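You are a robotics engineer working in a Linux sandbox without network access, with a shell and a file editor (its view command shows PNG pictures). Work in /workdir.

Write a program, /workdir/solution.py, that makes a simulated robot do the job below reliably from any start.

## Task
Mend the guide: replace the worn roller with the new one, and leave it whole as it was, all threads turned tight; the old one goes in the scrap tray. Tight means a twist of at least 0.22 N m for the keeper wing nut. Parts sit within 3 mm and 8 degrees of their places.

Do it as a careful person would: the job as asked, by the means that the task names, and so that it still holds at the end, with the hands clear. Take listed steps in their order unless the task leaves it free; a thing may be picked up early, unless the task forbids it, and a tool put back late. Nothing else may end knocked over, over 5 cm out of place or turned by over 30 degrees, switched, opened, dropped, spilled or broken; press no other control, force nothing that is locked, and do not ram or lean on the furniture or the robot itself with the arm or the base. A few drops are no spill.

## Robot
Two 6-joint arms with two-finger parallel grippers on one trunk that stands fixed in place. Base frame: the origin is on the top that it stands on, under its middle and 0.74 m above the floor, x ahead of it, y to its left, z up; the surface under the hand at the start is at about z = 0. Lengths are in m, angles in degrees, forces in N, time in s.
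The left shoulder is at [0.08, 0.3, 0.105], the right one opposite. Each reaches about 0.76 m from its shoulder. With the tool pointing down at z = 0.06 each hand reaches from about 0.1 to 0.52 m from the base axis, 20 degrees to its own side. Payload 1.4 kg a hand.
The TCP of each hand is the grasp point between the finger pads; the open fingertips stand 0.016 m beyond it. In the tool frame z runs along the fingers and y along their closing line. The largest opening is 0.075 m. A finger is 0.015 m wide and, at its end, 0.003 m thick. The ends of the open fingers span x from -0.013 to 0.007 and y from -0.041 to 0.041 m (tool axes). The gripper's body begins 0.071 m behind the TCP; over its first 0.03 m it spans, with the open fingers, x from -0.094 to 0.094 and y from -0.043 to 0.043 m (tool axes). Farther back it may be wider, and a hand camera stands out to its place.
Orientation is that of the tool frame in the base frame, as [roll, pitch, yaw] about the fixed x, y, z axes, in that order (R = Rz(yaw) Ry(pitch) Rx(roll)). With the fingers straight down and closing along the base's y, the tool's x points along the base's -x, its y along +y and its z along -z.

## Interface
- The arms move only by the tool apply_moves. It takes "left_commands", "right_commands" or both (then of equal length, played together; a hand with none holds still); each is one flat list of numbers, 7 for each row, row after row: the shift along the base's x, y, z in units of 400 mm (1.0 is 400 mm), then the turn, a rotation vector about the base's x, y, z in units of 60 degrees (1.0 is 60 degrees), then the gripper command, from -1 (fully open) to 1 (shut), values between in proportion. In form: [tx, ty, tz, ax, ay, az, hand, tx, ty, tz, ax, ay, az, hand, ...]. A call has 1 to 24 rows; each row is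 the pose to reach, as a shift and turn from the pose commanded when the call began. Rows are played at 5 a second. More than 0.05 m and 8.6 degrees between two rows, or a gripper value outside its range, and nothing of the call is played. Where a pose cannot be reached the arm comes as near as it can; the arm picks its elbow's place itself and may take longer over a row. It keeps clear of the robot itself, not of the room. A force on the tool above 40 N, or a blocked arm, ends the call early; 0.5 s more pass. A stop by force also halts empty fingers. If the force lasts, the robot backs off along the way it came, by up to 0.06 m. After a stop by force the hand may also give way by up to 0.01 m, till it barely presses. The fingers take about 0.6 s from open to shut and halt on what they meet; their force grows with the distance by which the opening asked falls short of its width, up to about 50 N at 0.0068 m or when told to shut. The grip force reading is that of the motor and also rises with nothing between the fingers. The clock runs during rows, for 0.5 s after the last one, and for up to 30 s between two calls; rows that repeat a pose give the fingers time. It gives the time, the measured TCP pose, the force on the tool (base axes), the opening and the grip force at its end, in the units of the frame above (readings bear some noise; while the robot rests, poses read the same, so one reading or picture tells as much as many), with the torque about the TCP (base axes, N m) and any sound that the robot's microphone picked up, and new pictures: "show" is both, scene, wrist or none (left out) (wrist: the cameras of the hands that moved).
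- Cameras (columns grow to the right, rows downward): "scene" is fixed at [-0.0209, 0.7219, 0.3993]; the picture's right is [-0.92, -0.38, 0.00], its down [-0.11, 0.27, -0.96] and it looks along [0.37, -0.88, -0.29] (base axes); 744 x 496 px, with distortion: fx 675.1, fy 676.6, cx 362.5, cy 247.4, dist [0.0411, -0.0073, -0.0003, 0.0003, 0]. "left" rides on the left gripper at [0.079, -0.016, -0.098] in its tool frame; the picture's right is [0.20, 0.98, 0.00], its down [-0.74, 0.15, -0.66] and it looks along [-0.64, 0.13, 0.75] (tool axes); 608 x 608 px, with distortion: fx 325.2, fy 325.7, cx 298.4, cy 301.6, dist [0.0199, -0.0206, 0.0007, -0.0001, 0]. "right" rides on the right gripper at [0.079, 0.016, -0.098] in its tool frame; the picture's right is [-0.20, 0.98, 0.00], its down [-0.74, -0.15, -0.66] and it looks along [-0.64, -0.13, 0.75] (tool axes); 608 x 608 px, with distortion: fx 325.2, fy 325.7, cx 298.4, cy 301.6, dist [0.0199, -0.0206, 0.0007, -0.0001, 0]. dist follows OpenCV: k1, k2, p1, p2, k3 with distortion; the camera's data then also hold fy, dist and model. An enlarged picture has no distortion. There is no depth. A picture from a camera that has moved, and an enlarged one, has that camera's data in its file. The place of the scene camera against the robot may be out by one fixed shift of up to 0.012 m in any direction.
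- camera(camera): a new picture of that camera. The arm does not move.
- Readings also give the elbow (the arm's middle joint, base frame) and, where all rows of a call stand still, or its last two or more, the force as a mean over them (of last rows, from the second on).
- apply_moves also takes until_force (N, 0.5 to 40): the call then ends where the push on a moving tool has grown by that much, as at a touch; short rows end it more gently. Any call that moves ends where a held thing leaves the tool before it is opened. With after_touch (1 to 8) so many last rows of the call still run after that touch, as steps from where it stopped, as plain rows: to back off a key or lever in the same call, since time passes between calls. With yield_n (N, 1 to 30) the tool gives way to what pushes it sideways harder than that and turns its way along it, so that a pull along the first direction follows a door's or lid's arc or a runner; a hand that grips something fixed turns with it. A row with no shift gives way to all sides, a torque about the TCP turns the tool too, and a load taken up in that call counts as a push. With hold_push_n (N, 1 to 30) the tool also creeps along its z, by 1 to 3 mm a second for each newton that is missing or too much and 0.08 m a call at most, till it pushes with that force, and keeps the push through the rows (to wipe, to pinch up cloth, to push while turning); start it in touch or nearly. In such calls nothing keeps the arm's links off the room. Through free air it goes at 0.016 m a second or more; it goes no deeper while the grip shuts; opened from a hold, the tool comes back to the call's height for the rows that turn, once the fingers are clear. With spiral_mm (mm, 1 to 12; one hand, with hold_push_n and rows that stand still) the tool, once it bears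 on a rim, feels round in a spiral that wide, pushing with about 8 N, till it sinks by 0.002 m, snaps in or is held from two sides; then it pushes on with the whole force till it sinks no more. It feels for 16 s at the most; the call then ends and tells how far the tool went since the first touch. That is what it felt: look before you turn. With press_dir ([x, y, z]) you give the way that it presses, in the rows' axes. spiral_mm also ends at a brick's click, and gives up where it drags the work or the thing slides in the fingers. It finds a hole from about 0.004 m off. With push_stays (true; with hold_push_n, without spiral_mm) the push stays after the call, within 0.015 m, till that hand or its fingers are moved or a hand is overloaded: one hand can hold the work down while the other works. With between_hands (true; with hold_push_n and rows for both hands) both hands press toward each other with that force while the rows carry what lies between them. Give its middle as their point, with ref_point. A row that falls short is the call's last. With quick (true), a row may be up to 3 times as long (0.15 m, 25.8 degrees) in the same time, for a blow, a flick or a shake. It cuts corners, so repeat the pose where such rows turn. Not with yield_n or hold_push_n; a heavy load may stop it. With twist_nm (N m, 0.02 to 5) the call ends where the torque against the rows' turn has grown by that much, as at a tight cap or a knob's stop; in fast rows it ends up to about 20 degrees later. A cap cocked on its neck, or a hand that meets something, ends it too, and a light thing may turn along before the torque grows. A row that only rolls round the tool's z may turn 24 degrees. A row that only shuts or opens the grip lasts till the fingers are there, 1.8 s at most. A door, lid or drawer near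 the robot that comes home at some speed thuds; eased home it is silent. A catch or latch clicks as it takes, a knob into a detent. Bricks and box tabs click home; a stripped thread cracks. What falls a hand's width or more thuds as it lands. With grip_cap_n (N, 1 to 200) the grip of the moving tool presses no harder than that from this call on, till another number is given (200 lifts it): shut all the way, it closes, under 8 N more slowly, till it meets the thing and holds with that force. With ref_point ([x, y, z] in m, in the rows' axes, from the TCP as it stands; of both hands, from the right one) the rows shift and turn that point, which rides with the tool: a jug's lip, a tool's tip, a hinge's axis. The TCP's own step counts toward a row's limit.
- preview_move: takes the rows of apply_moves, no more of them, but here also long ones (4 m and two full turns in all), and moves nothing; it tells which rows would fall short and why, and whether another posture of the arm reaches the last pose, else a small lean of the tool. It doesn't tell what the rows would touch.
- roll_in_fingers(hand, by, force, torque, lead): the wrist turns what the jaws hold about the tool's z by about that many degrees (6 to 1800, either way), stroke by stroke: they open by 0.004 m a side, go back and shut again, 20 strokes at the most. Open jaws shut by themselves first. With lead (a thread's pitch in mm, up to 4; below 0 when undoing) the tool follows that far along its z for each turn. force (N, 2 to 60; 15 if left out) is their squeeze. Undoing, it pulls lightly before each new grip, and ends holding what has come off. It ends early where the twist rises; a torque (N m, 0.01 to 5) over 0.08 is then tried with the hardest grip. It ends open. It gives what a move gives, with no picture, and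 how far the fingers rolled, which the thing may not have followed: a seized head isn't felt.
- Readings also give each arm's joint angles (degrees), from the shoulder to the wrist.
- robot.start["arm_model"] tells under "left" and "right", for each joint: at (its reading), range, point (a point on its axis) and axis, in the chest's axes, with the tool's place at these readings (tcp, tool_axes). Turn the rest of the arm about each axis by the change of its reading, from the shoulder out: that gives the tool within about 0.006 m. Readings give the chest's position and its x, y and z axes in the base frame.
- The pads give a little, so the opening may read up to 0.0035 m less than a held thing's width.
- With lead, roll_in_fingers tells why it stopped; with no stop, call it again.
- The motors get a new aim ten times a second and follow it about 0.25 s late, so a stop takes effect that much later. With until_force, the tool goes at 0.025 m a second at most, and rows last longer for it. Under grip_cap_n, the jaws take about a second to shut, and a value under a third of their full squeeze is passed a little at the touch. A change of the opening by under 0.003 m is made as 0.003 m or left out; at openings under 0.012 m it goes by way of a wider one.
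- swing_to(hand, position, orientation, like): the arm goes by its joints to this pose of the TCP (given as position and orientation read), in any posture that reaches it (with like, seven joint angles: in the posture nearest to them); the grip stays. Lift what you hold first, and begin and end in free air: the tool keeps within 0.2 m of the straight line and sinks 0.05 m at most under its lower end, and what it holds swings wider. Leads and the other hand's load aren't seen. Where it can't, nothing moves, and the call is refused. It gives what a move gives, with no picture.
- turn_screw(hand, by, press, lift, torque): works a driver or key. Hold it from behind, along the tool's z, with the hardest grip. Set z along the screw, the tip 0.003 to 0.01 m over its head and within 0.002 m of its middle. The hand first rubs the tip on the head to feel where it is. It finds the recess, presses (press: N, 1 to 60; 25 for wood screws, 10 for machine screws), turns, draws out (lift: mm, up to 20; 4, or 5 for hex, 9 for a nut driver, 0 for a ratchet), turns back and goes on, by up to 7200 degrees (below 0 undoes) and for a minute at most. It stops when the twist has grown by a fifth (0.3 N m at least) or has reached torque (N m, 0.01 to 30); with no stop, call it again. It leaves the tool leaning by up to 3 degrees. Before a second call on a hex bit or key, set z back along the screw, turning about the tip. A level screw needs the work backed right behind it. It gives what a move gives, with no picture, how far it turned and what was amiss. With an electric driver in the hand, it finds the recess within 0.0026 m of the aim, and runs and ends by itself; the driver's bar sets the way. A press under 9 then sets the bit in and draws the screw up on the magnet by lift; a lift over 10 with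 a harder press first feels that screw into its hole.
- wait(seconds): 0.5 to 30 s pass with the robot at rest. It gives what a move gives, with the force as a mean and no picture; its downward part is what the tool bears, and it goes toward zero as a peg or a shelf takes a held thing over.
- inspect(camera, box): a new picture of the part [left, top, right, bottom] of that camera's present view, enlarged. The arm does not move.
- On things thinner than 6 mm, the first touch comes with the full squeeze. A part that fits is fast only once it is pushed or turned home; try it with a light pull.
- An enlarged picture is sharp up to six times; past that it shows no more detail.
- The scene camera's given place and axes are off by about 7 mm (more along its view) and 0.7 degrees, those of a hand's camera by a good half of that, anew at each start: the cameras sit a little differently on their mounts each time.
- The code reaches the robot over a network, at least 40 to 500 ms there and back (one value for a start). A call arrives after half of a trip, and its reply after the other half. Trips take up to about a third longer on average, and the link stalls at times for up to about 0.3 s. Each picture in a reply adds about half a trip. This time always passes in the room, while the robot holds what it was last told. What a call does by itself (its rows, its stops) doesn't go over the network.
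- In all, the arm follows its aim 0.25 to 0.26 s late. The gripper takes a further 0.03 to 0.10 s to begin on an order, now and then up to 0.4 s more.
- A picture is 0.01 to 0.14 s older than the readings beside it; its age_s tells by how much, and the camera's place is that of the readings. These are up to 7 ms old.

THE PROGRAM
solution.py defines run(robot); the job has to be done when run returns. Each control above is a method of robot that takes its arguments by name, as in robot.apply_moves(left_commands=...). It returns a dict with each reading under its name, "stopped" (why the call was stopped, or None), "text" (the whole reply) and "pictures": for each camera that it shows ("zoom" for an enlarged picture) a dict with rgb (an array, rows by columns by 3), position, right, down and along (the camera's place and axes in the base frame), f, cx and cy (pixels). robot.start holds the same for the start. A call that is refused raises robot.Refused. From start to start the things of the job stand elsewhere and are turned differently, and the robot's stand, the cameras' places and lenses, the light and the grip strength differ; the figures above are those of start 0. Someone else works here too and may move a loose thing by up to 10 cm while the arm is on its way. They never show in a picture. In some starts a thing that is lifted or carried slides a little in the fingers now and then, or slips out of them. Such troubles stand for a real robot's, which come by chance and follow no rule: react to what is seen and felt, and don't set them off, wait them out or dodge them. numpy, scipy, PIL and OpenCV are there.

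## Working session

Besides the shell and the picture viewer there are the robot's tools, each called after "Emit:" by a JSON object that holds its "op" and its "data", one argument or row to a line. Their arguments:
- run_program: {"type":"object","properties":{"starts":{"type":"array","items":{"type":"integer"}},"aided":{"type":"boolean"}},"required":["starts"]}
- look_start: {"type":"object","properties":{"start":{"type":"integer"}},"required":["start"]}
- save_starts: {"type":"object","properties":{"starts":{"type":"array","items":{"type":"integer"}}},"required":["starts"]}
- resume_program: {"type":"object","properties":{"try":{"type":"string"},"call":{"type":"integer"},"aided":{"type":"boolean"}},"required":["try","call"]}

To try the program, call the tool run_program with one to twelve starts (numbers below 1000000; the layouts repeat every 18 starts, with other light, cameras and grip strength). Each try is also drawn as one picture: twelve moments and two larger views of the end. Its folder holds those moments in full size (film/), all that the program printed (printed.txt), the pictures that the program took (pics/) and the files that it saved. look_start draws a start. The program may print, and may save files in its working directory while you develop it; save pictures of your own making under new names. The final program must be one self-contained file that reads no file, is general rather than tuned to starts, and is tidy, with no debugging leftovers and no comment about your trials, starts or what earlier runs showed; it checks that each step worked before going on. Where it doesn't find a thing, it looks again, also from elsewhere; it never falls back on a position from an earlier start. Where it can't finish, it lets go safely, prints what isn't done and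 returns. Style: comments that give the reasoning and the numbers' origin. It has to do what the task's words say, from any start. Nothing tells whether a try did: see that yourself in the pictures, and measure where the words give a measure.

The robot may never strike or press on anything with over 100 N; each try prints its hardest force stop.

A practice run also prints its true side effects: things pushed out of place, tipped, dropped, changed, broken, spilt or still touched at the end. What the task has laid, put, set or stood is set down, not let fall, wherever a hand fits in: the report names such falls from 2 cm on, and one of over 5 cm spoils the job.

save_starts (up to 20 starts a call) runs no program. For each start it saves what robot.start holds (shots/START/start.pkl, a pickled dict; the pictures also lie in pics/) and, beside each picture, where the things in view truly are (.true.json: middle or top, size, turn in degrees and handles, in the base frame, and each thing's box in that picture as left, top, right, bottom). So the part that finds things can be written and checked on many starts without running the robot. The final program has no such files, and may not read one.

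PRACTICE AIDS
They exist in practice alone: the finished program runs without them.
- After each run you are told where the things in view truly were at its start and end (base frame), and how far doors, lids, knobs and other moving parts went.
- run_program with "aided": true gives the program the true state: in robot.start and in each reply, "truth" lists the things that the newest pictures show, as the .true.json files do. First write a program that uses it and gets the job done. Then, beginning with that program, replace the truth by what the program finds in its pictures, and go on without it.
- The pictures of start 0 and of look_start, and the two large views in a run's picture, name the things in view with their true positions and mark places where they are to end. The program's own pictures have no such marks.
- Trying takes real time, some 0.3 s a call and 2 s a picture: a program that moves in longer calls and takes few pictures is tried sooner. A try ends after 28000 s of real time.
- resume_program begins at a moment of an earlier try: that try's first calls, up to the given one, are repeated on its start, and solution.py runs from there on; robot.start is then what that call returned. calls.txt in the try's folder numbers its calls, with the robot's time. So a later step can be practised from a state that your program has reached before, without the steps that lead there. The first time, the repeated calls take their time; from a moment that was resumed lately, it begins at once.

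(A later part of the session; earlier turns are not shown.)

```bash
cd /workdir && cat src/40_arm.py src/50_hand.py
```

```text
# -------------------------------------------------------------------- arms

class Arm:
    """The arm's kinematics in the base frame, as its motors read them; angles in radians."""

    JOINTS = [0, 1, 3, 4, 5, 6]  # The readings list seven joints, of which the third is fixed.

    def __init__(self, start, name):
        model = {key: np.array(value) for key, value in start["arm_model"][name].items()}
        chest = pose(start["chest position"], np.array(start["chest axes"]).T)
        self.zero = model["at"][self.JOINTS] * DEG
        self.low, self.high = model["range"][self.JOINTS].T * DEG
        self.points = carry(chest, model["point"][self.JOINTS])
        self.axes = unit(model["axis"][self.JOINTS]) @ chest[:3, :3].T
        self.home = chest @ pose(model["tcp"], rot(rotvec(model["tool_axes"].T)))

    def forward(self, q):
        """The tool's pose, and its twist for a turn of each joint."""
        T, axes, points = np.eye(4), [], []
        for R, axis, point in zip(rot(self.axes * (q - self.zero)[:, None]), self.axes, self.points):
            axes.append(T[:3, :3] @ axis)
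            points.append(carry(T, point))
            T = T @ pose(point - R @ point, R)
        T = T @ self.home
        return T, np.c_[np.cross(axes, T[:3, 3] - points), axes].T

    def solve(self, T, q, low=-np.inf, high=np.inf):
        """Joint angles near q for a pose. At a joint's limit the position comes first."""
        weight = np.array([1, 1, 1, 0.02, 0.02, 0.02])
        q = np.clip(q, low, high)
        for _ in range(40):
            here, J = self.forward(q)
            miss, J = weight * twist(here, T), weight[:, None] * J
            step = np.linalg.solve(J.T @ J + 1e-6 * np.eye(6), J.T @ miss)
            J = J * ~(((q <= low) & (step < 0)) | ((q >= high) & (step > 0)))
            step = np.linalg.solve(J.T @ J + 1e-6 * np.eye(6), J.T @ miss)
            q = np.clip(q + step / max(1, abs(step).max() / 0.25), low, high)
            if abs(step).max() < 2e-4:
                break
        return q


def lever(arm):
    """Maps a body's twist about one point to its twist about a point that lies arm farther on."""
    M = np.eye(6)
    M[:3, 3:] = np.cross(np.eye(3), arm).T
    return M


def spin(T):
    """Maps a twist in the axes of a pose to one in the world's axes."""
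    return np.kron(np.eye(2), T[:3, :3])


class Calibration:
    """Where the hand camera truly is in the world, for given readings of the joints.

    A Kalman filter learns, from each sight of a known thing, the place of the robot's base,
    the camera's mount, a fixed offset for each joint, and the joints' play, which is
    forgotten as the arm moves on.
    """

    PLAY = 0.15 * DEG

    def __init__(self, arm, mount):
        self.arm, self.base, self.mount = arm, np.eye(4), mount
        self.offsets, self.play, self.seen_at = np.zeros(6), np.zeros(6), arm.zero
        self.covariance = np.diag(np.r_[12 * MM, 12 * MM, 2 * MM, 0.25 * DEG, 0.25 * DEG, 2 * DEG,
                                        [1.5 * MM] * 3, [0.6 * DEG] * 3, [1.5 * DEG] * 6, [self.PLAY] * 6] ** 2)

    def camera(self, q):
        return self.base @ self.arm.forward(q + self.offsets + self.play)[0] @ self.mount

    def joints(self, camera, q, margin):
        """The readings at which the camera has this pose, or comes nearest to it."""
        shift = self.offsets + self.play
        return self.arm.solve(inverse(self.base) @ camera @ inverse(self.mount), q + shift,
                              self.arm.low + shift + margin, self.arm.high + shift - margin) - shift

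    def move_to(self, q):
        """Forget the play of each joint as far as it has turned since the last sight."""
        kept = np.exp(-abs(q - self.seen_at).max() / (6 * DEG))
        fade = np.r_[np.ones(18), np.full(6, kept)]
        self.covariance = self.covariance * np.outer(fade, fade) + np.diag((1 - fade ** 2) * self.PLAY ** 2)
        self.play, self.seen_at = self.play * kept, q
        # The guide, which carries the world frame, can shift a little in its corner blocks.
        self.covariance[[0, 1], [0, 1]] += (0.15 * MM) ** 2

    def rates(self, q, point):
        """The camera's twist about a point of the world, for each of the unknowns."""
        tool, J = self.arm.forward(q + self.offsets + self.play)
        tool = self.base @ tool
        about_tool = lever(point - tool[:3, 3])
        joints = about_tool @ spin(self.base) @ J
        return np.c_[lever(point - self.base[:3, 3]), about_tool @ spin(tool), joints, joints]

    def learn(self, q, point, correction, information):
        """Take in that the camera lies off its believed pose by a twist about a point."""
        H = self.rates(q, point)
        floor = np.diag(np.r_[[0.15 * MM] * 3, [0.1 * DEG] * 3] ** 2)
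        gain = self.covariance @ H.T @ np.linalg.solve(
            np.eye(6) + information @ (H @ self.covariance @ H.T + floor), information)
        step = gain @ correction
        self.covariance = self.covariance - gain @ H @ self.covariance
        self.base = twisted(self.base, step[:6])
        self.mount = twisted(np.eye(4), step[6:12]) @ self.mount
        self.offsets, self.play = self.offsets + step[12:18], self.play + step[18:]


# ------------------------------------------------------------------- hands

OPEN = 75 * MM
TIP = np.array([1.7, 0, 15.75]) * MM  # The middle between the fingers' ends, in the tool's axes.
STIFFNESS = np.array([80, 80, 80, 10, 10, 10])  # N m a radian, as usual for motors of this size.
ROOM = 4.5 * DEG  # Kept free at the joints' limits, for shaking.


class Trouble(Exception):
    """Something that keeps a step from being done."""


def camera_pose(picture):
    axes = np.c_[picture["right"], picture["down"], picture["along"]]
    return pose(picture["position"], rot(rotvec(axes)))


def pointing(tip, yaw, lean):
    """The tool with its fingers' ends at tip, leaning toward yaw, and its pads upright."""
    return pose(tip, yawed(yaw) @ rot([0, np.pi - lean, 0])) @ pose(-TIP)


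def facing(tool, near):
    """The yaw of a tool's pose, as pointing takes it, within half a turn of near."""
    return near + wrap(np.arctan2(-tool[0, 1], tool[1, 1]) - near)


def line(start, end, step=25 * MM, turn=7 * DEG):
    way = twist(start, end)
    count = 1 + int(max(np.linalg.norm(way[:3]) / step, np.linalg.norm(way[3:]) / turn))
    return [twisted(start, way * (k + 1) / count) for k in range(count)]


def twists(poses):
    """From the first pose to each later one; a turn goes on past half a turn as it began."""
    ways = [np.zeros(6)]
    for T in poses[1:]:
        way = twist(poses[0], T)
        if np.linalg.norm(way[3:] - ways[-1][3:]) > np.pi:
            way[3:] -= 2 * np.pi * unit(way[3:])
        ways.append(way)
    return ways[1:]


def friction(q):
    """How far each joint trails its aim; the shoulder's grows with the load as the arm stretches.

    The signs are such that the joints' swings nearly cancel at the tool.
    """
    return np.array([0.38, 0.9 + 1.1 * q[1], -1.0, 0.95, 0.72, 0.68]) * DEG


class Hand:
    """One arm with its gripper and camera. Poses are true ones, in the world frame."""

    def __init__(self, robot, name):
        self.robot, self.name = robot, name
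        self.arm = Arm(robot.start, name)
        self.grip, self.sag = -1.0, np.zeros(6)
        self.load, self.awake = None, False
        self.read(robot.start)
        self.resume()
        self.mount = inverse(self.aim) @ camera_pose(robot.start["pictures"][name])
        self.lens = View(robot.start["pictures"][name])
        self.in_camera = inverse(self.mount)
        self.calibration = Calibration(self.arm, self.mount)

    def read(self, reply):
        """The tool's pose is read more finely than the joints, so they are worked out from it."""
        position, angles, joints, self.gap = (reply[f"{self.name}_{key}"] for key in (
            "position", "orientation", "joint angles", "finger_gap"))
        reading = pose(position, Rotation.from_euler("xyz", angles, degrees=True).as_matrix())
        self.q = self.arm.solve(reading, np.array(joints)[Arm.JOINTS] * DEG)

    def resume(self):
        """Count further rows from where the arm stands, as the robot does after a stop."""
        self.goal, self.aim = self.q, self.arm.forward(self.q)[0]

    # ---- where it is and where it gets to

    def camera(self):
        return self.calibration.camera(self.q)

    def tool(self, q=None):
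        return self.calibration.camera(self.q if q is None else q) @ self.in_camera

    def miss(self, T):
        """How far the fingers' ends are from where they would be at this pose of the tool."""
        return carry(self.tool(), TIP) - carry(T, TIP)

    def foot(self):
        """The arm's own base, about which it swivels."""
        return carry(self.calibration.base, self.arm.points[0])[:2]

    def bearing(self, point):
        way = point[:2] - self.foot()
        return np.arctan2(way[1], way[0])

    def distance(self, point):
        return np.linalg.norm(point[:2] - self.foot())

    def rest(self):
        """A pose straight ahead of the shoulder, above everything and out of the other hand's way."""
        return self.calibration.base @ pointing(self.arm.points[0] * [1, 1, 0] + [0.28, 0, 0.165], 0, 20 * DEG)

    def joints(self, poses, start=None):
        """Joint angles along a path."""
        path = [self.goal if start is None else start]
        for T in poses:
            path.append(self.calibration.joints(T @ inverse(self.in_camera), path[-1], ROOM))
        return path[1:]

    def reaches(self, T):
        """Whether the arm gets to a pose with its elbow still well bent, and with the gripper
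        8 cm from the axes of its own foot and of the trunk, and 9 cm from the other arm at rest."""
        points, foot = carry(inverse(self.calibration.base) @ T, hull(OPEN))[:, :2], self.arm.points[0][:2]
        if min(np.hypot(*points.T).min(), np.hypot(*(points - foot).T).min()) < 0.08 \
                or ((points[:, 1] + foot[1]) * np.sign(foot[1])).min() < 0.09:
            return False
        q = self.joints([T], self.arm.zero)[0]
        return abs(twist(self.tool(q), T)).max() < 0.002 and q[2] > 35 * DEG

    def follow(self):
        """The load goes where the tool goes."""
        if self.load:
            self.load.pose = self.tool() @ self.load.in_hand

    def extent(self):
        """Points all over the gripper and its load, in the tool's axes."""
        return np.r_[hull(self.gap), carry(self.load.in_hand, self.load.points)] if self.load else hull(self.gap)

    # ---- moving

    def pushing(self, q, force):
        """How far beyond q the soft joints have to aim to push upward with this force."""
        return self.arm.forward(q)[1][2] * force / STIFFNESS

    def play(self, path=(), gap=None, **options):
        """Send joint angles as rows, the fingers going to gap first; tells whether all were played."""
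        rows = [self.aim]
        if gap is not None:
            self.grip = 1 - 2 * min(gap / OPEN, 1)
            rows.append(self.aim)
        weight = self.load.weight if self.load else 0
        for q in path:
            rows += line(rows[-1], self.arm.forward(q + self.sag + self.pushing(q, weight))[0], 0.14, 25 * DEG)
            self.goal = q
        for first in range(0, len(rows) - 1, 24):
            part = rows[first:first + 25]
            quick = {"quick": True} if any(len(line(a, b, 49 * MM, 8.5 * DEG)) > 1 for a, b in zip(part, part[1:])) else {}
            numbers = [[*way / np.repeat([0.4, 60 * DEG], 3), self.grip] for way in twists(part)]
            reply = self.robot.apply_moves(**{f"{self.name}_commands": np.ravel(numbers).tolist()}, **quick, **options)
            self.read(reply)
            self.aim = part[-1]
            stopped = reply["stopped"] or "out of reach" in reply["text"]
            if stopped:
                self.resume()
            if self.load and (self.gap < self.load.spanned - 5 * MM or "left the tool" in str(stopped)):
                part, self.load = self.load, None
                part.lost = True
                raise Trouble(f"the {part.name} slipped out of the fingers")
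            if stopped:
                return False
        return True

    def shake(self, poses, first=2.0, last=2.0, force=0.0, before=(), gap=None):
        """Follow poses while each joint swings about its aim, so that friction cannot hold it off.

        The swing goes from first to last times the friction; force is a push upward.
        """
        path = self.joints([*before, *poses])
        sizes = np.linspace(first, last, len(poses)) * (-1) ** np.arange(len(poses), 0, -1)
        sizes = np.r_[np.zeros(len(before)), sizes, 0]
        return self.play([q + self.pushing(q, force) + size * friction(q)
                          for q, size in zip(path + path[-1:], sizes)], gap)

    def slide(self, T, step=4 * MM, force=0.0, gap=None):
        """Go straight to a pose near by, gently enough to be in touch with things."""
        way = line(self.tool(self.goal), T, step)
        self.shake(way + [T] * 4, 2.3, 1.5, force, gap=gap)

    def settle(self, T, within=2.5 * MM, before=(), gap=None):
        """Come to a pose in free air, by a swing that dies away. A small miss is mostly chance,
        so only a fifth of it is put down to sag; of a large one, most is."""
        for _ in range(4):
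            if not self.shake([T] * 12, 3.3, 1, before=before, gap=gap):
                raise Trouble("the arm met something on its way")
            before, gap = (), None
            miss = np.linalg.norm(self.miss(self.tool(self.goal)))
            self.sag = np.clip(self.sag + (self.goal - self.q) * (0.2 if miss < 6 * MM else 0.6), -2 * DEG, 2 * DEG)
            if miss < within:
                return

    # ---- seeing

    def shape(self):
        """The gripper, as a body in the camera's frame."""
        return placed(self.in_camera, fingers(self.gap) + [(PALM, np.eye(4))])

    def view(self, points=None):
        """A new picture, enlarged to a square round these points of the world if given."""
        if points is None:
            picture = self.robot.camera(camera=self.name)["pictures"][self.name]
        else:
            pixels = self.lens.pixels(carry(inverse(self.camera()), points))
            size = np.clip(np.ptp(pixels, axis=0).max(), 100, self.lens.size.min())
            corner = np.clip((pixels.min(0) + pixels.max(0) - size) / 2, 0, self.lens.size - size)
            box = np.r_[corner, corner + size].astype(int).tolist()
            picture = self.robot.inspect(camera=self.name, box=box)["pictures"]["zoom"]
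        self.q = self.arm.solve(camera_pose(picture) @ inverse(self.mount), self.q)
        self.calibration.move_to(self.q)
        self.follow()
        return View(picture)

    def fit(self, views, body, place, doubt, others=(), pivot=None):
        """Fit a body near a place in the world; doubt is a twist in the world's axes."""
        back = inverse(self.camera())
        if pivot is None:
            pivot = carry(place, np.mean([carry(T, solid.corners.mean(0)) for solid, T in body], 0))
        fit = Fit(views, body, back @ place, back @ pose(pivot), doubt, self.shape() + placed(back, others))
        fit.place = self.camera() @ fit.pose
        return fit

    def find_fingers(self, view):
        """The camera sits up to a centimetre off its given place; the open fingers show by how much."""
        guess = inverse(self.mount)
        fit = Fit([view], fingers(self.gap), guess, guess, [4 * MM] * 3 + [0.5 * DEG] * 3)
        if fit.score > 0.7:
            self.in_camera, self.calibration.mount = fit.pose, inverse(fit.pose)
        return fit.score > 0.7

    def locate(self, views, guide, others=()):
        """Correct the camera's pose by the sight of the guide."""
        pivot = at(z=90)
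        H = self.calibration.rates(self.q, pivot[:3, 3])
        doubt = np.sqrt(np.diag(H @ self.calibration.covariance @ H.T)) + np.repeat([1.2 * MM, 0.4 * DEG], 3)
        fit = self.fit(views, guide, np.eye(4), doubt, others, pivot[:3, 3])
        if fit.score > 0.5:
            self.calibration.learn(self.q, pivot[:3, 3], twist(pivot, inverse(fit.place) @ pivot), fit.information)
        return fit.score > 0.5
```

```bash
cd /workdir && sed -n 1,360p src/60_job.py
```

```text
# --------------------------------------------------------------------- job

LEAN = 22 * DEG  # Leaning outward, the hand reaches over the guide wherever it stands.
PITCH = 1.25 * MM  # The studs are M8.
SHOULDER = 84 * MM  # Below it a post is thicker than its stud.
SEAT = 100 * MM  # A tight nut's underside.
THREAD_TOP = 107.7 * MM  # Above it a nut is free, and only slides on the stud's plain end.
TIGHT = 0.45  # N m; twice what is asked for, since the reading is only good to about 0.1 N m.
STROKE = 92 * DEG  # To either side; the wings look the same after half a turn.
ASKEW = 16 * DEG  # So far the wings may stand askew between the pads without touching them.


class Part:
    """width is what the fingers span, and hold the height of their ends over its underside.

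    The hand leans along the part's x axis. A part that is not round looks the same after half
    a turn, and all but the nuts are the same upside down.
    """

    def __init__(self, name, body, width=0, hold=0, weight=0, home=None):
        self.name, self.body, self.weight, self.home = name, body, weight, home
        self.width, self.hold = width * MM, hold * MM
        self.points = np.concatenate([carry(T, solid.edges[::5, 0]) for solid, T in body])
        self.height, self.radius = self.points[:, 2].max(), np.hypot(*self.points[:, :2].T).max()
        self.is_round = any(body is other for other in (ROLLER, WASHER, COLLAR))
        self.pose, self.mounted, self.lost = home, home is not None, home is None
        self.in_hand, self.spanned = None, 0

    @property
    def position(self):
        return self.pose[:3, 3]

    def middle(self):
        return carry(self.pose, UP * self.height / 2)

    def heights(self, place=None):
        return carry(self.pose if place is None else place, self.points)[:, 2]

    def shape(self):
        return placed(self.pose, self.body)

    def surroundings(self, margin):
        points = carry(self.pose, self.points)
        return np.concatenate([points + way * margin for way in np.r_[np.eye(3), -np.eye(3)]])

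    def face(self, way):
        """Of the poses that look alike, take the one whose x axis is nearest to way."""
        x, y, _ = way @ self.pose[:3, :3]
        self.pose = self.pose @ at(yaw=np.arctan2(y, x) if self.is_round else np.pi * (x < 0))

    def flip(self, way):
        """Of the poses that look alike, take one whose z axis is nearest to way."""
        if self.body is not NUT and way @ self.pose[:3, 2] < 0:
            self.pose = self.pose @ pose(UP * self.height, rot([np.pi, 0, 0]))

    def rests(self, step):
        """The ways in which it may stand or lie on a point, with its rim step apart between them."""
        turns = [at(yaw=yaw) for yaw in spread(0, np.pi, 2 * step / self.radius)]
        on_side = pose([-self.height / 2, 0, self.width / 2], rot([0, np.pi / 2, 0]) @ yawed(np.pi / 2))
        if self.is_round:
            return [at()] + [T @ on_side for T in turns]
        return turns + [T @ at(yaw=yaw) @ on_side for T in turns for yaw in (0, np.pi) if self.body is NUT]


def clearances(points, obstacles):
    return np.min([solid.clearance(carry(inverse(T), points)) for solid, T in obstacles], 0)


def room(points, obstacles, floor=-np.inf):
    """How far points stay from the obstacles and above the floor."""
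    return min(points[:, 2].min() - floor, clearances(points, obstacles).min())


def surfaces(plan, solids):
    """The points on the solids' free tops that lie over points of the plan."""
    found = []
    for solid, T in solids:
        points = np.c_[plan, np.full(len(plan), carry(T, solid.corners)[:, 2].max())]
        found.append(points[clearances(points - MM * UP, [(solid, T)]) < 0])
    found = np.concatenate(found)
    return found[clearances(found + 3 * MM * UP, solids) > 0]


class Job:
    def __init__(self, robot):
        self.left, self.right = Hand(robot, "left"), Hand(robot, "right")
        self.active = self.left
        sides = (44, -44)
        across = -np.pi / 2
        self.nuts = [Part("wing nut", NUT, 18, 4.5, 0.2, at(0, y, 100, across)) for y in sides]
        self.collars = [Part("collar", COLLAR, 22, 3, 0.1, at(0, y, 92)) for y in sides]
        self.plate = Part("keeper plate", PLATE, 28, 3, 0.5, at(0, 0, 84, across))
        self.washers = [Part("washer", WASHER, 28, 3, 0.2, at(0, y, z)) for z in (74, 22) for y in sides]
        self.rollers = [Part("roller", ROLLER, 46, 25, 0.5, at(0, y, 30)) for y in sides]
        self.new = Part("new roller", ROLLER, 46, 25, 0.5)
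        self.tray = Part("scrap tray", TRAY)
        self.worn, self.washer, self.grey = self.rollers[0], self.washers[0], None
        self.parts = [*self.nuts, *self.collars, self.plate, *self.washers, *self.rollers, self.new, self.tray]

    def steps(self):
        above = [*self.collars, self.plate, self.washer]
        return [("find the guide", self.survey),
                *[("unscrew a wing nut", partial(self.unscrew, nut)) for nut in self.nuts],
                *[(f"take off the {part.name}", partial(self.lay_aside, part)) for part in above],
                ("put the worn roller in the scrap tray", self.scrap),
                *[(f"put on the {part.name}", partial(self.put_on, part)) for part in [self.new, *above[::-1]]],
                *[("screw on and tighten a wing nut", partial(self.fasten, nut)) for nut in self.nuts[::-1]],
                ("draw the hands back", self.withdraw)]

    # ---- what stands where

    def guide(self, *without):
        return BRACKET + [piece for part in self.parts if part.mounted and part not in without
                          for piece in part.shape()]

    def obstacles(self, *without):
        return BRACKET + [piece for part in self.parts if not part.lost and part not in without
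                          for piece in part.shape()]

    def lookout(self, hand, target, gap=None):
        """Go to where the camera has a wide view of the bench round target."""
        yaw, distance = hand.bearing(target), hand.distance(target)
        tip = hand.foot() + np.clip(distance - 0.1, 0.22, 0.38) * np.array([np.cos(yaw), np.sin(yaw)])
        self.travel(hand, pointing(np.r_[tip, 0.165], yaw, np.interp(distance, [0.2, 0.36], [0, 20 * DEG])), 6 * MM, gap)

    def wake(self, hand):
        """Raise a hand from its start. Shaken free of friction it stands at its aim, which is then known."""
        hand.shake([hand.rest()] * 16, 4.5, 1, before=line(hand.tool(), hand.rest()))
        hand.resume()
        for turn in (0, 0.5, -0.5):
            if turn:
                hand.settle(hand.rest(), before=line(hand.tool(), turned(hand.rest(), UP * turn, hand.rest()[:3, 3])))
            if hand.find_fingers(hand.view()):
                hand.awake = True
                return
        raise Trouble("the camera does not show the fingers")

    def use(self, hand):
        """Only one hand is over the work at a time."""
        if hand is not self.active:
            self.withdraw()
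            self.active = hand
        if not hand.awake:
            self.wake(hand)
            if hand is self.right:
                for y in (-0.04, 0.04):
                    self.lookout(hand, np.array([-0.05, y]))
                    hand.locate([hand.view()], self.guide())
        return hand

    def survey(self):
        hand = self.use(self.left)
        guide = self.guide()
        places = [at(x, y, 0, yaw * DEG) for x in range(240, 500, 10) for y in range(-150, 400, 10)
                  for yaw in range(0, 180, 10)]
        for target in ([0.37, 0.1], [0.37, 0.3], [0.35, -0.1]):
            self.lookout(hand, carry(hand.calibration.base, [*target, 0]))
            view = hand.view()
            found = scan(view, hand.camera(), guide, hand.calibration.base @ places, 3)
            fits = [hand.fit([view], guide, T @ at(yaw=yaw), [8 * MM] * 3 + [0.04, 0.04, 0.08])
                    for T in found for yaw in (0, np.pi)]
            best = max(fits, key=lambda fit: fit.score)
            if best.score > 0.55:
                break
        else:
            raise Trouble("the guide is not to be seen")
        base = inverse(pose([*best.place[:2, 3], 0], yawed(heading(best.place)))) @ hand.calibration.base
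        self.left.calibration.base, self.right.calibration.base = base, base
        hand.locate([view], guide)

        # The worn roller is the stained, darker one.
        shades = []
        for turn in (-0.5, 0.6, 0):
            self.travel(hand, pointing(np.array([-0.03, 0.02, 0.15]), hand.bearing(np.zeros(2)) + turn, LEAN))
            view = hand.view()
            if hand.locate([view], guide):
                shades.append([self.shade(hand, view, roller) for roller in self.rollers])
        if not shades:
            raise Trouble("the guide is not where it was seen")
        if np.argmin(np.sum(shades, 0)) == 1:
            for part in self.rollers + self.washers:
                part.pose = part.home = at(yaw=np.pi) @ part.home
        self.worn.name, self.new.home = "worn roller", self.worn.home
        self.grey = np.sqrt(np.mean(shades, 0).prod())  # Between the two.

    def shade(self, hand, view, roller):
        """The brightness of a roller's wall where it faces the camera."""
        x, y, _ = carry(inverse(roller.pose), hand.camera()[:3, 3])
        points = [[0.9 * roller.radius * np.cos(a), 0.9 * roller.radius * np.sin(a), z]
                  for a in np.arctan2(y, x) + np.linspace(-0.7, 0.7, 7) for z in spread(0, roller.height, 6 * MM)]
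        pixels = view.pixels(carry(inverse(hand.camera()) @ roller.pose, points))
        return np.median(view.sample(view.rgb, pixels[None]).min(-1))

    def measure(self, hand, part, view, doubt, least=0.5):
        """Fit a part near where it is believed to be; doubt is in millimetres and degrees."""
        fit = hand.fit([view], part.body, part.pose, np.array(doubt) * np.repeat([MM, DEG], 3), self.obstacles(part))
        if fit.score > least:
            part.pose = fit.place
        return fit.score > least

    def check(self, hand, part, least=0.5):
        """Look closely at a part, and at the guide too when the part is on it."""
        view = hand.view(part.surroundings(12 * MM))
        if part.mounted:
            hand.locate([hand.view(), view], self.guide(part), part.shape())
            return self.measure(hand, part, view, [1.5, 1.5, 2, 2, 2, 3], least)
        slope = 3 if tilt(part.pose) < 5 * DEG else 10
        return self.measure(hand, part, view, [4, 4, 3, slope, slope, 8], least)

    def over_post(self, part):
        return part.home is not None and np.linalg.norm(part.position[:2] - part.home[:2, 3]) < 8 * MM

    def sits(self, part):
        """Whether a part is in its place, to within what the camera can tell."""
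        top = THREAD_TOP if part.body is NUT else part.home[2, 3]
        return self.over_post(part) and part.position[2] < top + 2 * MM and tilt(part.pose) < 5 * DEG

    def search(self, part):
        """Look over the bench for a part, from near where it last was outward."""
        self.empty_hand()
        part.lost, part.mounted = True, False
        last = np.array([-0.03, -0.2]) if part.pose is None else part.position[:2]
        targets = sorted((np.array([x, y]) for x in (-0.2, 0.03) for y in np.arange(-0.45, 0.46, 0.18)),
                         key=lambda target: np.linalg.norm(target - last))
        for target in [last, *targets]:
            hand = self.use(min((self.left, self.right), key=lambda hand: hand.distance(target)
                                - 0.1 * (hand is self.active)))
            self.lookout(hand, target, OPEN)
            if self.spot(hand, part, target):
                part.lost, part.mounted = False, part is not self.tray and self.sits(part)
                return
        part.pose = pose([*last, BOARD])
        raise Trouble(f"the {part.name} is nowhere to be seen")

    def spot(self, hand, part, target):
        """Look for a part in the whole picture, then closely at the likeliest places."""
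        view, obstacles = hand.view(), self.obstacles(part)
        hand.locate([view], self.guide())
        step = max(part.radius / 5, 4 * MM)
        steps = np.arange(-0.24, 0.24, step)
        points = surfaces(target + list(itertools.product(steps, steps)), GROUND + obstacles)
        back = inverse(hand.camera())
        points = points[unhidden(carry(back, points + UP * part.height / 2), hand.shape() + placed(back, obstacles), 0)]
        places = np.array([pose(point) for point in points]).reshape(-1, 1, 4, 4) @ np.array(part.rests(step))
        found = scan(view, hand.camera(), part.body, places.reshape(-1, 4, 4), 8)
        if part.home is not None:
            on_post = [raised(part.home, z - part.home[2, 3]) @ T for T in part.rests(step) if tilt(T) < DEG
                       for z in np.arange(part.home[2, 3], STUD_TOP + MM, 2 * MM)]
            found += scan(view, hand.camera(), part.body, on_post, 1)
        doubt = [1.5 * step, 1.5 * step, 4 * MM] + [(2 if part is self.tray else 12) * DEG] * 2 + [12 * DEG]
        fits = [hand.fit([view], part.body, T, doubt, obstacles) for T in found]
        for fit in sorted(fits, key=lambda fit: -fit.score)[:4]:
            part.pose = fit.place
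            part.flip(UP)
            if fit.score > 0.55 and room(carry(part.pose, part.points), obstacles) > -4 * MM \
                    and (part.body is not ROLLER or (self.shade(hand, view, part) < self.grey) == (part is self.worn)) \
                    and self.check(hand, part, 0.58):
                return True
        return False

    # ---- moving about

    def travel(self, hand, T, within=2.5 * MM, gap=None):
        """To a pose, over whatever lies between; friction may let the tool sink by a centimetre."""
        start, obstacles, points = hand.tool(hand.goal), self.obstacles(hand.load), hand.extent()
        for height in np.arange(0, 0.2, 0.015):
            ends = [raised(P, max(0, height - P[2, 3])) for P in (start, T)]
            if all(room(carry(P, points), obstacles, BOARD) > 14 * MM for P in [ends[0], *line(*ends, 15 * MM)]):
                break
        way = [P for a, b in zip([start, *ends], [*ends, T]) if abs(twist(a, b)).max() > 0.001 for P in line(a, b)]
        hand.settle(T, within, before=way, gap=gap)

    def withdraw(self):
        self.travel(self.active, self.active.rest(), 10 * MM)

    # ---- picking up

    def grips(self, hand, part):
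        """Poses of the tool round a part with the width they span, the best first."""
        ahead = hand.bearing(part.position)
        if tilt(part.pose) < 40 * DEG:
            if part.mounted and part.body is COLLAR:
                ahead += wrap(-ahead, np.pi)  # Closing along the plate, the fingers cannot sink beside it.
            part.face(yawed(ahead)[:, 0])
            turns = [0, 15, -15, 30, -30, 50, -50, 70, -70, 90, -90] if part.is_round else [0, 180]
            for lean, turn in itertools.product((LEAN, 12 * DEG, 30 * DEG, 0, -12 * DEG), turns):
                yield part.pose @ pointing(UP * part.hold, turn * DEG, lean), part.width
        elif part is not self.plate:
            # What lies on its side is taken leaning as far as may be from its top toward its foot.
            foot = np.arctan2(-part.pose[1, 2], -part.pose[0, 2])
            for lean, way, end in itertools.product(np.arange(42, 5, -6) * DEG, (1, -1), (0, np.pi)):
                yaw = foot + end + np.pi * (way < 0)
                if abs(wrap(yaw - ahead)) < 100 * DEG and not (end and part.body is NUT):
                    yield pointing(part.middle() - 5 * MM * UP, yaw, way * lean), 2 * part.radius

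    def grip_for(self, hand, part):
        """The first grip in reach with which the gripper touches nothing else, and its opening."""
        obstacles, floor = self.obstacles(part), part.heights().min() - 2 * MM
        for spare in (22 * MM, 10 * MM) if part.body is ROLLER else (14 * MM, 8 * MM):
            for T, width in self.grips(hand, part):
                if room(carry(raised(T, 2.5 * MM), hull(width + spare)), obstacles, floor) > 2 * MM \
                        and hand.reaches(T) and hand.reaches(raised(T, part.height + 10 * MM)):
                    return T, width, width + spare
        return None

    def take(self, hand, part):
        """Get a part into a hand, upright, wherever it is and however it lies."""
        other = self.left if hand is self.right else self.right
        for _ in range(10):
            holder = self.active
            if holder.load is not part:
                self.empty_hand()
                if part.lost:
                    self.search(part)
                self.pick(hand if part.mounted or self.grip_for(hand, part) else other, part)
            elif part.in_hand[2, 2] > -np.cos(40 * DEG):
                self.turn_up(holder)
            elif holder is not hand:
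                self.set_down(holder, self.free_spot(part, [holder, hand], (hand.foot() + other.foot()) / 2 + [0.2, 0]))
            else:
                return
        raise Trouble(f"the {part.name} cannot be got hold of")

    def pick(self, hand, part):
        """Look at a part from just above it, and pick it up if it is still there."""
        grip = self.grip_for(self.use(hand), part)
        if not grip:
            part.lost = True
            raise Trouble(f"there is no way to take hold of the {part.name}")
        top = max(part.heights().max(), STUD_TOP * self.over_post(part))
        self.travel(hand, raised(grip[0], top + 12 * MM - carry(grip[0], TIP)[2]), gap=grip[2])
        part.lost = not self.check(hand, part)
        again = None if part.lost else self.grip_for(hand, part)
        if not again or abs(twist(grip[0], again[0]) / np.repeat([8 * MM, 20 * DEG], 3)).max() > 1:
            return
        T, width, gap = again
        hand.slide(T, 6 * MM, gap=gap if abs(gap - hand.gap) > 3 * MM else None)
        for _ in range(2):
            if np.linalg.norm(hand.miss(T) * [0.7, 0.7, 1]) > 1.5 * MM:
                hand.shake([T] * 12, 3.3, 1)
        hand.play(gap=0)
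        if not width - 4.5 * MM < hand.gap < width + 2.5 * MM:
            raise Trouble(f"the fingers missed the {part.name}")
        self.lift(hand, part)

    def lift(self, hand, part):
        """Take over a part that the fingers have just gripped, and so centred, and draw it off its post."""
        tool = hand.tool()
        part.flip(-tool[:3, 2])
        part.face(-tool[:3, 0])
        part.in_hand, part.spanned = inverse(tool) @ part.pose, hand.gap
        part.in_hand[1, 3] -= carry(part.in_hand, UP * part.hold)[1]
        hand.load, part.mounted = part, False
        if self.over_post(part):
            T = raised(tool, STUD_TOP + 10 * MM - part.position[2])
            hand.slide(T)
            if hand.miss(T)[2] < -6 * MM:
                hand.shake([T] * 12, 3.5, 2)
```

```bash
cd /workdir && sed -n 360,700p src/60_job.py
```

```text
                hand.shake([T] * 12, 3.5, 2)
            if hand.miss(T)[2] < -6 * MM:
                hand.slide(tool)
                hand.load, part.lost = None, True
                raise Trouble(f"the {part.name} sticks on its post")

    # ---- setting down

    def free_spot(self, part, hands, near, margin=35 * MM):
        """A place on the board, near a point, which these hands reach and where they have room."""
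        obstacles = self.obstacles(part)
        spots = [np.array([x, y, BOARD]) for x in np.arange(-0.135, 0.06, 0.015) for y in np.arange(-0.36, 0.37, 0.015)]
        spots = [p for p in spots if all(0.23 < hand.distance(p) < 0.52 for hand in hands)]
        for p in sorted(spots, key=lambda p: np.linalg.norm(p[:2] - near) + 2 * max(
                0, max(hand.distance(p) for hand in hands) - 0.34)):
            place = pose(p, yawed(hands[0].bearing(p)))
            points = carry(place, part.points)
            tools = {hand: pointing(p + UP * part.hold, hand.bearing(p), LEAN) for hand in hands}
            if points[:, 0].min() > -0.165 and room(points, obstacles) > margin and all(
                    room(carry(T, hull(OPEN)), obstacles) > 15 * MM and hand.reaches(T) for hand, T in tools.items()):
                return place
        raise Trouble(f"there is no free place for the {part.name}")

    def check_load(self, hand, view=None):
        """See how a part sits in the fingers, where it may have slid."""
        part = hand.load
        hand.follow()
        view = view or hand.view(part.surroundings(10 * MM))
        if not self.measure(hand, part, view, [2.5, 2.5, 2.5, 4, 4, 3], 0.55):
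            self.measure(hand, part, view, [5, 5, 5, 12, 12, 5])
        part.face(-hand.tool()[:3, 0])
        part.in_hand = inverse(hand.tool()) @ part.pose

    def set_down(self, hand, place):
        """Lower what a hand holds till it rests at a place, let go and rise."""
        part = hand.load
        self.travel(hand, raised(place, 16 * MM) @ inverse(part.in_hand), 4 * MM)
        self.check_load(hand)
        hand.slide(raised(place, -6 * MM) @ inverse(part.in_hand))
        part.pose = pose([*(hand.tool() @ part.in_hand)[:2, 3], place[2, 3]], place[:3, :3])
        if tilt(place) < 40 * DEG:
            part.pose = pose([*part.position[:2], part.heights().min()], yawed(heading(place)))
        self.let_go(hand, part.heights().max() + 12 * MM - carry(hand.tool(), TIP)[2])
        part.lost = not self.check(hand, part)

    def let_go(self, hand, rise):
        """Ease the push, open the fingers and rise."""
        hand.load = None
        hand.play([hand.q])
        hand.slide(raised(hand.tool(), rise), 7 * MM, gap=hand.gap + 14 * MM)

    def turn_up(self, hand):
        """Stand up a part that was taken on its side, by leaning the hand the other way.

        Within 25 degrees of upright it rights itself. Failing that, it is laid down across
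        the arm, where the hand can lean farther when it takes it again.
        """
        part = hand.load
        spot = self.free_spot(part, [hand], hand.tool()[:2, 3], 70 * MM)[:3, 3]
        ahead, obstacles, places = hand.bearing(spot), self.obstacles(part), []
        side = np.copysign(1, facing(hand.tool(), ahead) - ahead)
        for turn, lean in itertools.product((90, 70, 50), range(-44, 45, 4)):
            place = pose(spot, (pointing(spot, ahead + side * turn * DEG, lean * DEG) @ part.in_hand)[:3, :3])
            place = raised(place, BOARD - part.heights(place).min())
            T = place @ inverse(part.in_hand)
            if room(carry(T, hull(hand.gap + 14 * MM)), obstacles, BOARD - MM) > 0 and hand.reaches(T):
                places.append(place)
        if not places:
            raise Trouble(f"there is no room to stand the {part.name} up")
        self.set_down(hand, min(places, key=lambda place: round(
            tilt(place) if tilt(place) < 25 * DEG else np.pi + abs(tilt(place) - np.pi / 2), 3)))

    def empty_hand(self):
        hand = self.active
        if hand.load and hand.load.in_hand[2, 2] > -np.cos(40 * DEG):
            self.turn_up(hand)
        elif hand.load:
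            self.set_down(hand, self.free_spot(hand.load, [hand], hand.tool()[:2, 3]))

    def lay_aside(self, part):
        hand = self.left
        for _ in range(3):
            if part.lost:
                self.search(part)
            # A part that has fallen clear of the guide may lie there till it is needed.
            if hand.load is not part and room(carry(part.pose, part.points), self.guide(part)) > 20 * MM:
                return
            self.take(hand, part)
            self.set_down(hand, self.free_spot(part, [hand], np.array([-0.02, 0.2])))
        raise Trouble(f"the {part.name} does not stay where it is put")

    def scrap(self):
        """The tray stands on the right arm's side, so the left arm passes the worn roller over."""
        worn, tray, hand = self.worn, self.tray, self.right
        for _ in range(5):
            for part in (self.new, tray, worn):
                if part.lost:
                    self.search(part)
            x, y, z = abs(carry(inverse(tray.pose), worn.middle()))
            if hand.load is None and x < 65 * MM and y < 35 * MM and z < 36 * MM:
                return
            self.take(hand, worn)
            stance = yawed(hand.bearing(tray.position))
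            self.travel(hand, raised(pose(tray.position, stance), tray.height + 20 * MM) @ inverse(worn.in_hand), 5 * MM)
            tray.lost = not self.check(hand, tray, 0.6)
            if not tray.lost:
                self.set_down(hand, pose([*tray.position[:2], BOARD + 4 * MM], stance))
                tray.lost = not self.check(hand, tray, 0.6)
        raise Trouble("the worn roller does not stay in the scrap tray")

    # ---- onto the posts

    def thread_on(self, hand, place):
        """Lower what a hand holds over its stud or studs, down to place."""
        part = hand.load
        ledges = [z for z in (STUD_TOP, SHOULDER) if z > place[2, 3] + 2 * MM]

        def tool_at(z):
            return raised(place, z - place[2, 3]) @ inverse(part.in_hand)

        self.travel(hand, tool_at(STUD_TOP + 9 * MM))
        for _ in range(6):
            hand.follow()
            near = part.surroundings(5 * MM)
            views = [hand.view(), hand.view(np.r_[near, near - 25 * MM * UP])]
            hand.locate(views, self.guide(), part.shape())
            self.check_load(hand, views[-1])
            hand.settle(tool_at(STUD_TOP + 4 * MM), 1.2 * MM)
            if all(self.pass_ledge(hand, tool_at(ledge), tool_at(ledge - 5 * MM)) for ledge in ledges):
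                T = tool_at(place[2, 3])
                hand.slide(raised(T, -3 * MM))
                if hand.miss(T)[2] < 2.5 * MM:
                    part.pose, part.mounted = place, True
                    return
            hand.slide(tool_at(STUD_TOP + 9 * MM))
            hand.settle(tool_at(STUD_TOP + 9 * MM))
        raise Trouble(f"the {part.name} does not go on")

    def pass_ledge(self, hand, on, below):
        """Sink past a ledge. If the part comes to rest on it, feel round in a widening spiral."""
        hand.slide(below, 3 * MM)
        if hand.miss(on)[2] > -2.5 * MM:
            spiral = [shifted(below, yawed(0.8 * k)[:, 0] * k * 0.17 * MM) for k in range(20)]
            hand.shake(spiral + [below] * 3, 2.3, 2.0)
        return hand.miss(on)[2] < -2.5 * MM

    def put_on(self, part):
        hand = self.left
        if part.lost:
            self.search(part)
        if not part.mounted:
            self.take(hand, part)
            ahead = hand.bearing(part.home[:3, 3])
            part.pose = part.home
            part.face(yawed(ahead + wrap(-ahead, np.pi) * (part.body is COLLAR))[:, 0])
            self.thread_on(hand, part.pose)
            self.let_go(hand, STUD_TOP + 10 * MM - part.home[2, 3] - part.hold)
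            if not (self.check(hand, part) and self.sits(part)):
                part.lost, part.mounted = True, False
                raise Trouble(f"the {part.name} does not sit in its place")
        part.pose = part.home

    # ---- the nuts

    def wrench(self, nut, yaw, slant):
        """The tool round a nut's hub, with the wings along yaw.

        Leaning by 12 degrees in its own frame, the tool has the wrist right over the stud, so
        that a stroke moves the three light joints alone. slant tips the whole stroke outward.
        """
        hub = np.r_[nut.home[:2, 3], nut.position[2] + 8 * MM]
        return turned(pointing(hub + UP * (nut.hold - 8 * MM), yaw, 12 * DEG),
                      -slant * yawed(self.left.bearing(hub))[:, 1], hub)

    def slant_for(self, nut):
        """The least slant with which both ends of a half turn are in reach."""
        ahead = self.left.bearing(nut.home[:3, 3])
        for slant in np.arange(0, 13) * DEG:
            if all(self.left.reaches(raised(self.wrench(nut, ahead + end, slant), THREAD_TOP - nut.position[2]))
                   for end in (-np.pi / 2, np.pi / 2)):
                return slant
        raise Trouble("a wing nut is out of reach")

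    def sweep(self, nut, first, last, slant, step):
        count = 1 + int(abs(last - first) / step)
        return [self.wrench(nut, yaw, slant) for yaw in np.linspace(first, last, count + 1)[1:]]

    def see_nut(self, nut, doubt):
        """Measure a nut's height and turn on its stud."""
        hand = self.left
        views = [hand.view(), hand.view(nut.surroundings(6 * MM))]
        hand.locate(views, self.guide(nut), nut.shape())
        for turn in (0, 60, -60):
            fit = hand.fit(views[1:], NUT, nut.pose @ at(yaw=turn * DEG), [0.7 * MM, 0.7 * MM, doubt, 0.03, 0.03, 0.3],
                           self.obstacles(nut))
            if fit.score > 0.58:
                nut.pose = pose([*nut.home[:2, 3], fit.place[2, 3]], yawed(heading(fit.place)))
                return
        nut.lost, nut.mounted = True, False
        raise Trouble("a wing nut is not on its stud")

    def approach(self, nut, slant):
        """Bring the wide open fingers down on either side of a nut."""
        hand = self.use(self.left)
        ahead = hand.bearing(nut.position)
        self.travel(hand, raised(self.wrench(nut, ahead, slant + 8 * DEG), 26 * MM), gap=62 * MM)
        self.see_nut(nut, 2 * MM)
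        hand.slide(self.wrench(nut, ahead, slant), 6 * MM)

    def ready(self, nut, way, slant, stroke=STROKE):
        """Turn the open fingers back against way as far as the wings allow, and look at the nut."""
        hand = self.left
        ahead = hand.bearing(nut.position)
        for look in (True, False):
            back = (way * (heading(nut.pose) - ahead) + stroke + ASKEW) % np.pi - stroke - ASKEW
            yaw = ahead + way * max(back, -stroke)
            now, T = facing(hand.tool(hand.goal), ahead), self.wrench(nut, yaw, slant)
            if look or abs(yaw - now) > 10 * DEG or np.linalg.norm(hand.miss(T)) > 2.5 * MM:
                hand.settle(T, 2.5 * MM, self.sweep(nut, now, yaw, slant, 21 * DEG), 62 * MM if look else None)
            if look:
                self.see_nut(nut, 1 * MM)
        return yaw

    def turn(self, nut, first, last, slant, step=21 * DEG, squeeze=2.2 * MM, **options):
        """Pinch the hub lightly, so that it can rock between the pads, and turn it."""
        hand = self.left
        done = hand.play(hand.joints(self.sweep(nut, first, last, slant, step)), nut.width - squeeze, **options)
        reached = facing(hand.tool(), last)
        if abs(hand.gap - nut.width) < 2.5 * MM:
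            height = np.clip(nut.position[2] + PITCH * (reached - first) / (2 * np.pi), SEAT, THREAD_TOP)
            nut.pose = pose([*nut.home[:2, 3], height], yawed(reached))
        return done

    def comes_off(self, nut, pinched):
        """Pull lightly on a nut that was pinched at this pose of the tool."""
        hand = self.left
        T = hand.tool(hand.goal)
        hand.shake([raised(T, max(hand.miss(T)[2], 0) + 7 * MM)] * 8)
        rise = hand.miss(pinched)[2]
        if rise > 3.5 * MM and hand.gap > nut.width - 1.5 * MM:
            nut.pose = raised(nut.pose, rise)
            return True
        hand.shake([T] * 4)
        return False

    def unscrew(self, nut):
        hand = self.left
        if nut.lost:
            self.search(nut)
        if nut.mounted:
            slant, ahead = self.slant_for(nut), hand.bearing(nut.position)
            self.approach(nut, slant)
            for _ in range(26):
                yaw = self.ready(nut, 1, slant)
                pinched = hand.tool()
                self.turn(nut, yaw, ahead + STROKE, slant)
                # Near the thread's end the fingers open only on a nut that a pull shows to be held.
                if nut.position[2] > THREAD_TOP - 0.8 * MM and self.comes_off(nut, pinched):
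                    break
            else:
                raise Trouble("a wing nut does not come off")
            hand.play([hand.q], 0)
            self.lift(hand, nut)
        self.lay_aside(nut)

    def fasten(self, nut):
        hand = self.left
        ahead = hand.bearing(nut.home[:3, 3])
        if nut.lost:
            self.search(nut)
        if not nut.mounted:
            self.take(hand, nut)
            self.thread_on(hand, pose([*nut.home[:2, 3], THREAD_TOP], yawed(ahead)))
            self.let_go(hand, nut.height)
        slant = self.slant_for(nut)
        self.approach(nut, slant)
        stops = 0
        for _ in range(32):
            # Under a tight twist the hub slips till the wings bear on the pads, which takes a longer stroke.
            stroke = STROKE + 10 * DEG * (nut.position[2] < SEAT + 0.6 * MM)
            yaw = self.ready(nut, -1, slant, stroke)
            if nut.position[2] > SEAT + 1.1 * MM:
                self.turn(nut, yaw, ahead - stroke, slant)
            elif not self.turn(nut, yaw, ahead - stroke, slant, 4 * DEG, nut.width, twist_nm=TIGHT):
                stops += 1
                if stops == 2:
                    break
        else:
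            raise Trouble("a wing nut does not get tight")
        hand.slide(raised(hand.tool(), nut.height + 5 * MM), 7 * MM, gap=40 * MM)
        self.see_nut(nut, 1 * MM)

    # ---- when a step fails

    def recover(self):
        """Open empty fingers, and rise clear of whatever they are near."""
        hand = self.active
        if hand.awake and not hand.load:
            hand.play([hand.q], min(hand.gap + 14 * MM, OPEN))
            hand.slide(raised(hand.tool(), max(0, 0.15 - hand.tool()[2, 3])), 8 * MM)

    def attempt(self, step):
        for tries in range(6):
            try:
                if tries:
                    self.recover()
                step()
                return True
            except Trouble as trouble:
                print(f"Noticed that {trouble}.")
        return False

    def give_up(self):
        self.attempt(self.empty_hand)
        self.attempt(self.withdraw)


def run(robot):
    job = Job(robot)
    steps = job.steps()
    while steps and job.attempt(steps[0][1]):
        steps.pop(0)
    if steps:
        job.give_up()
        print("Not done:", "; ".join(name for name, _ in steps))
```

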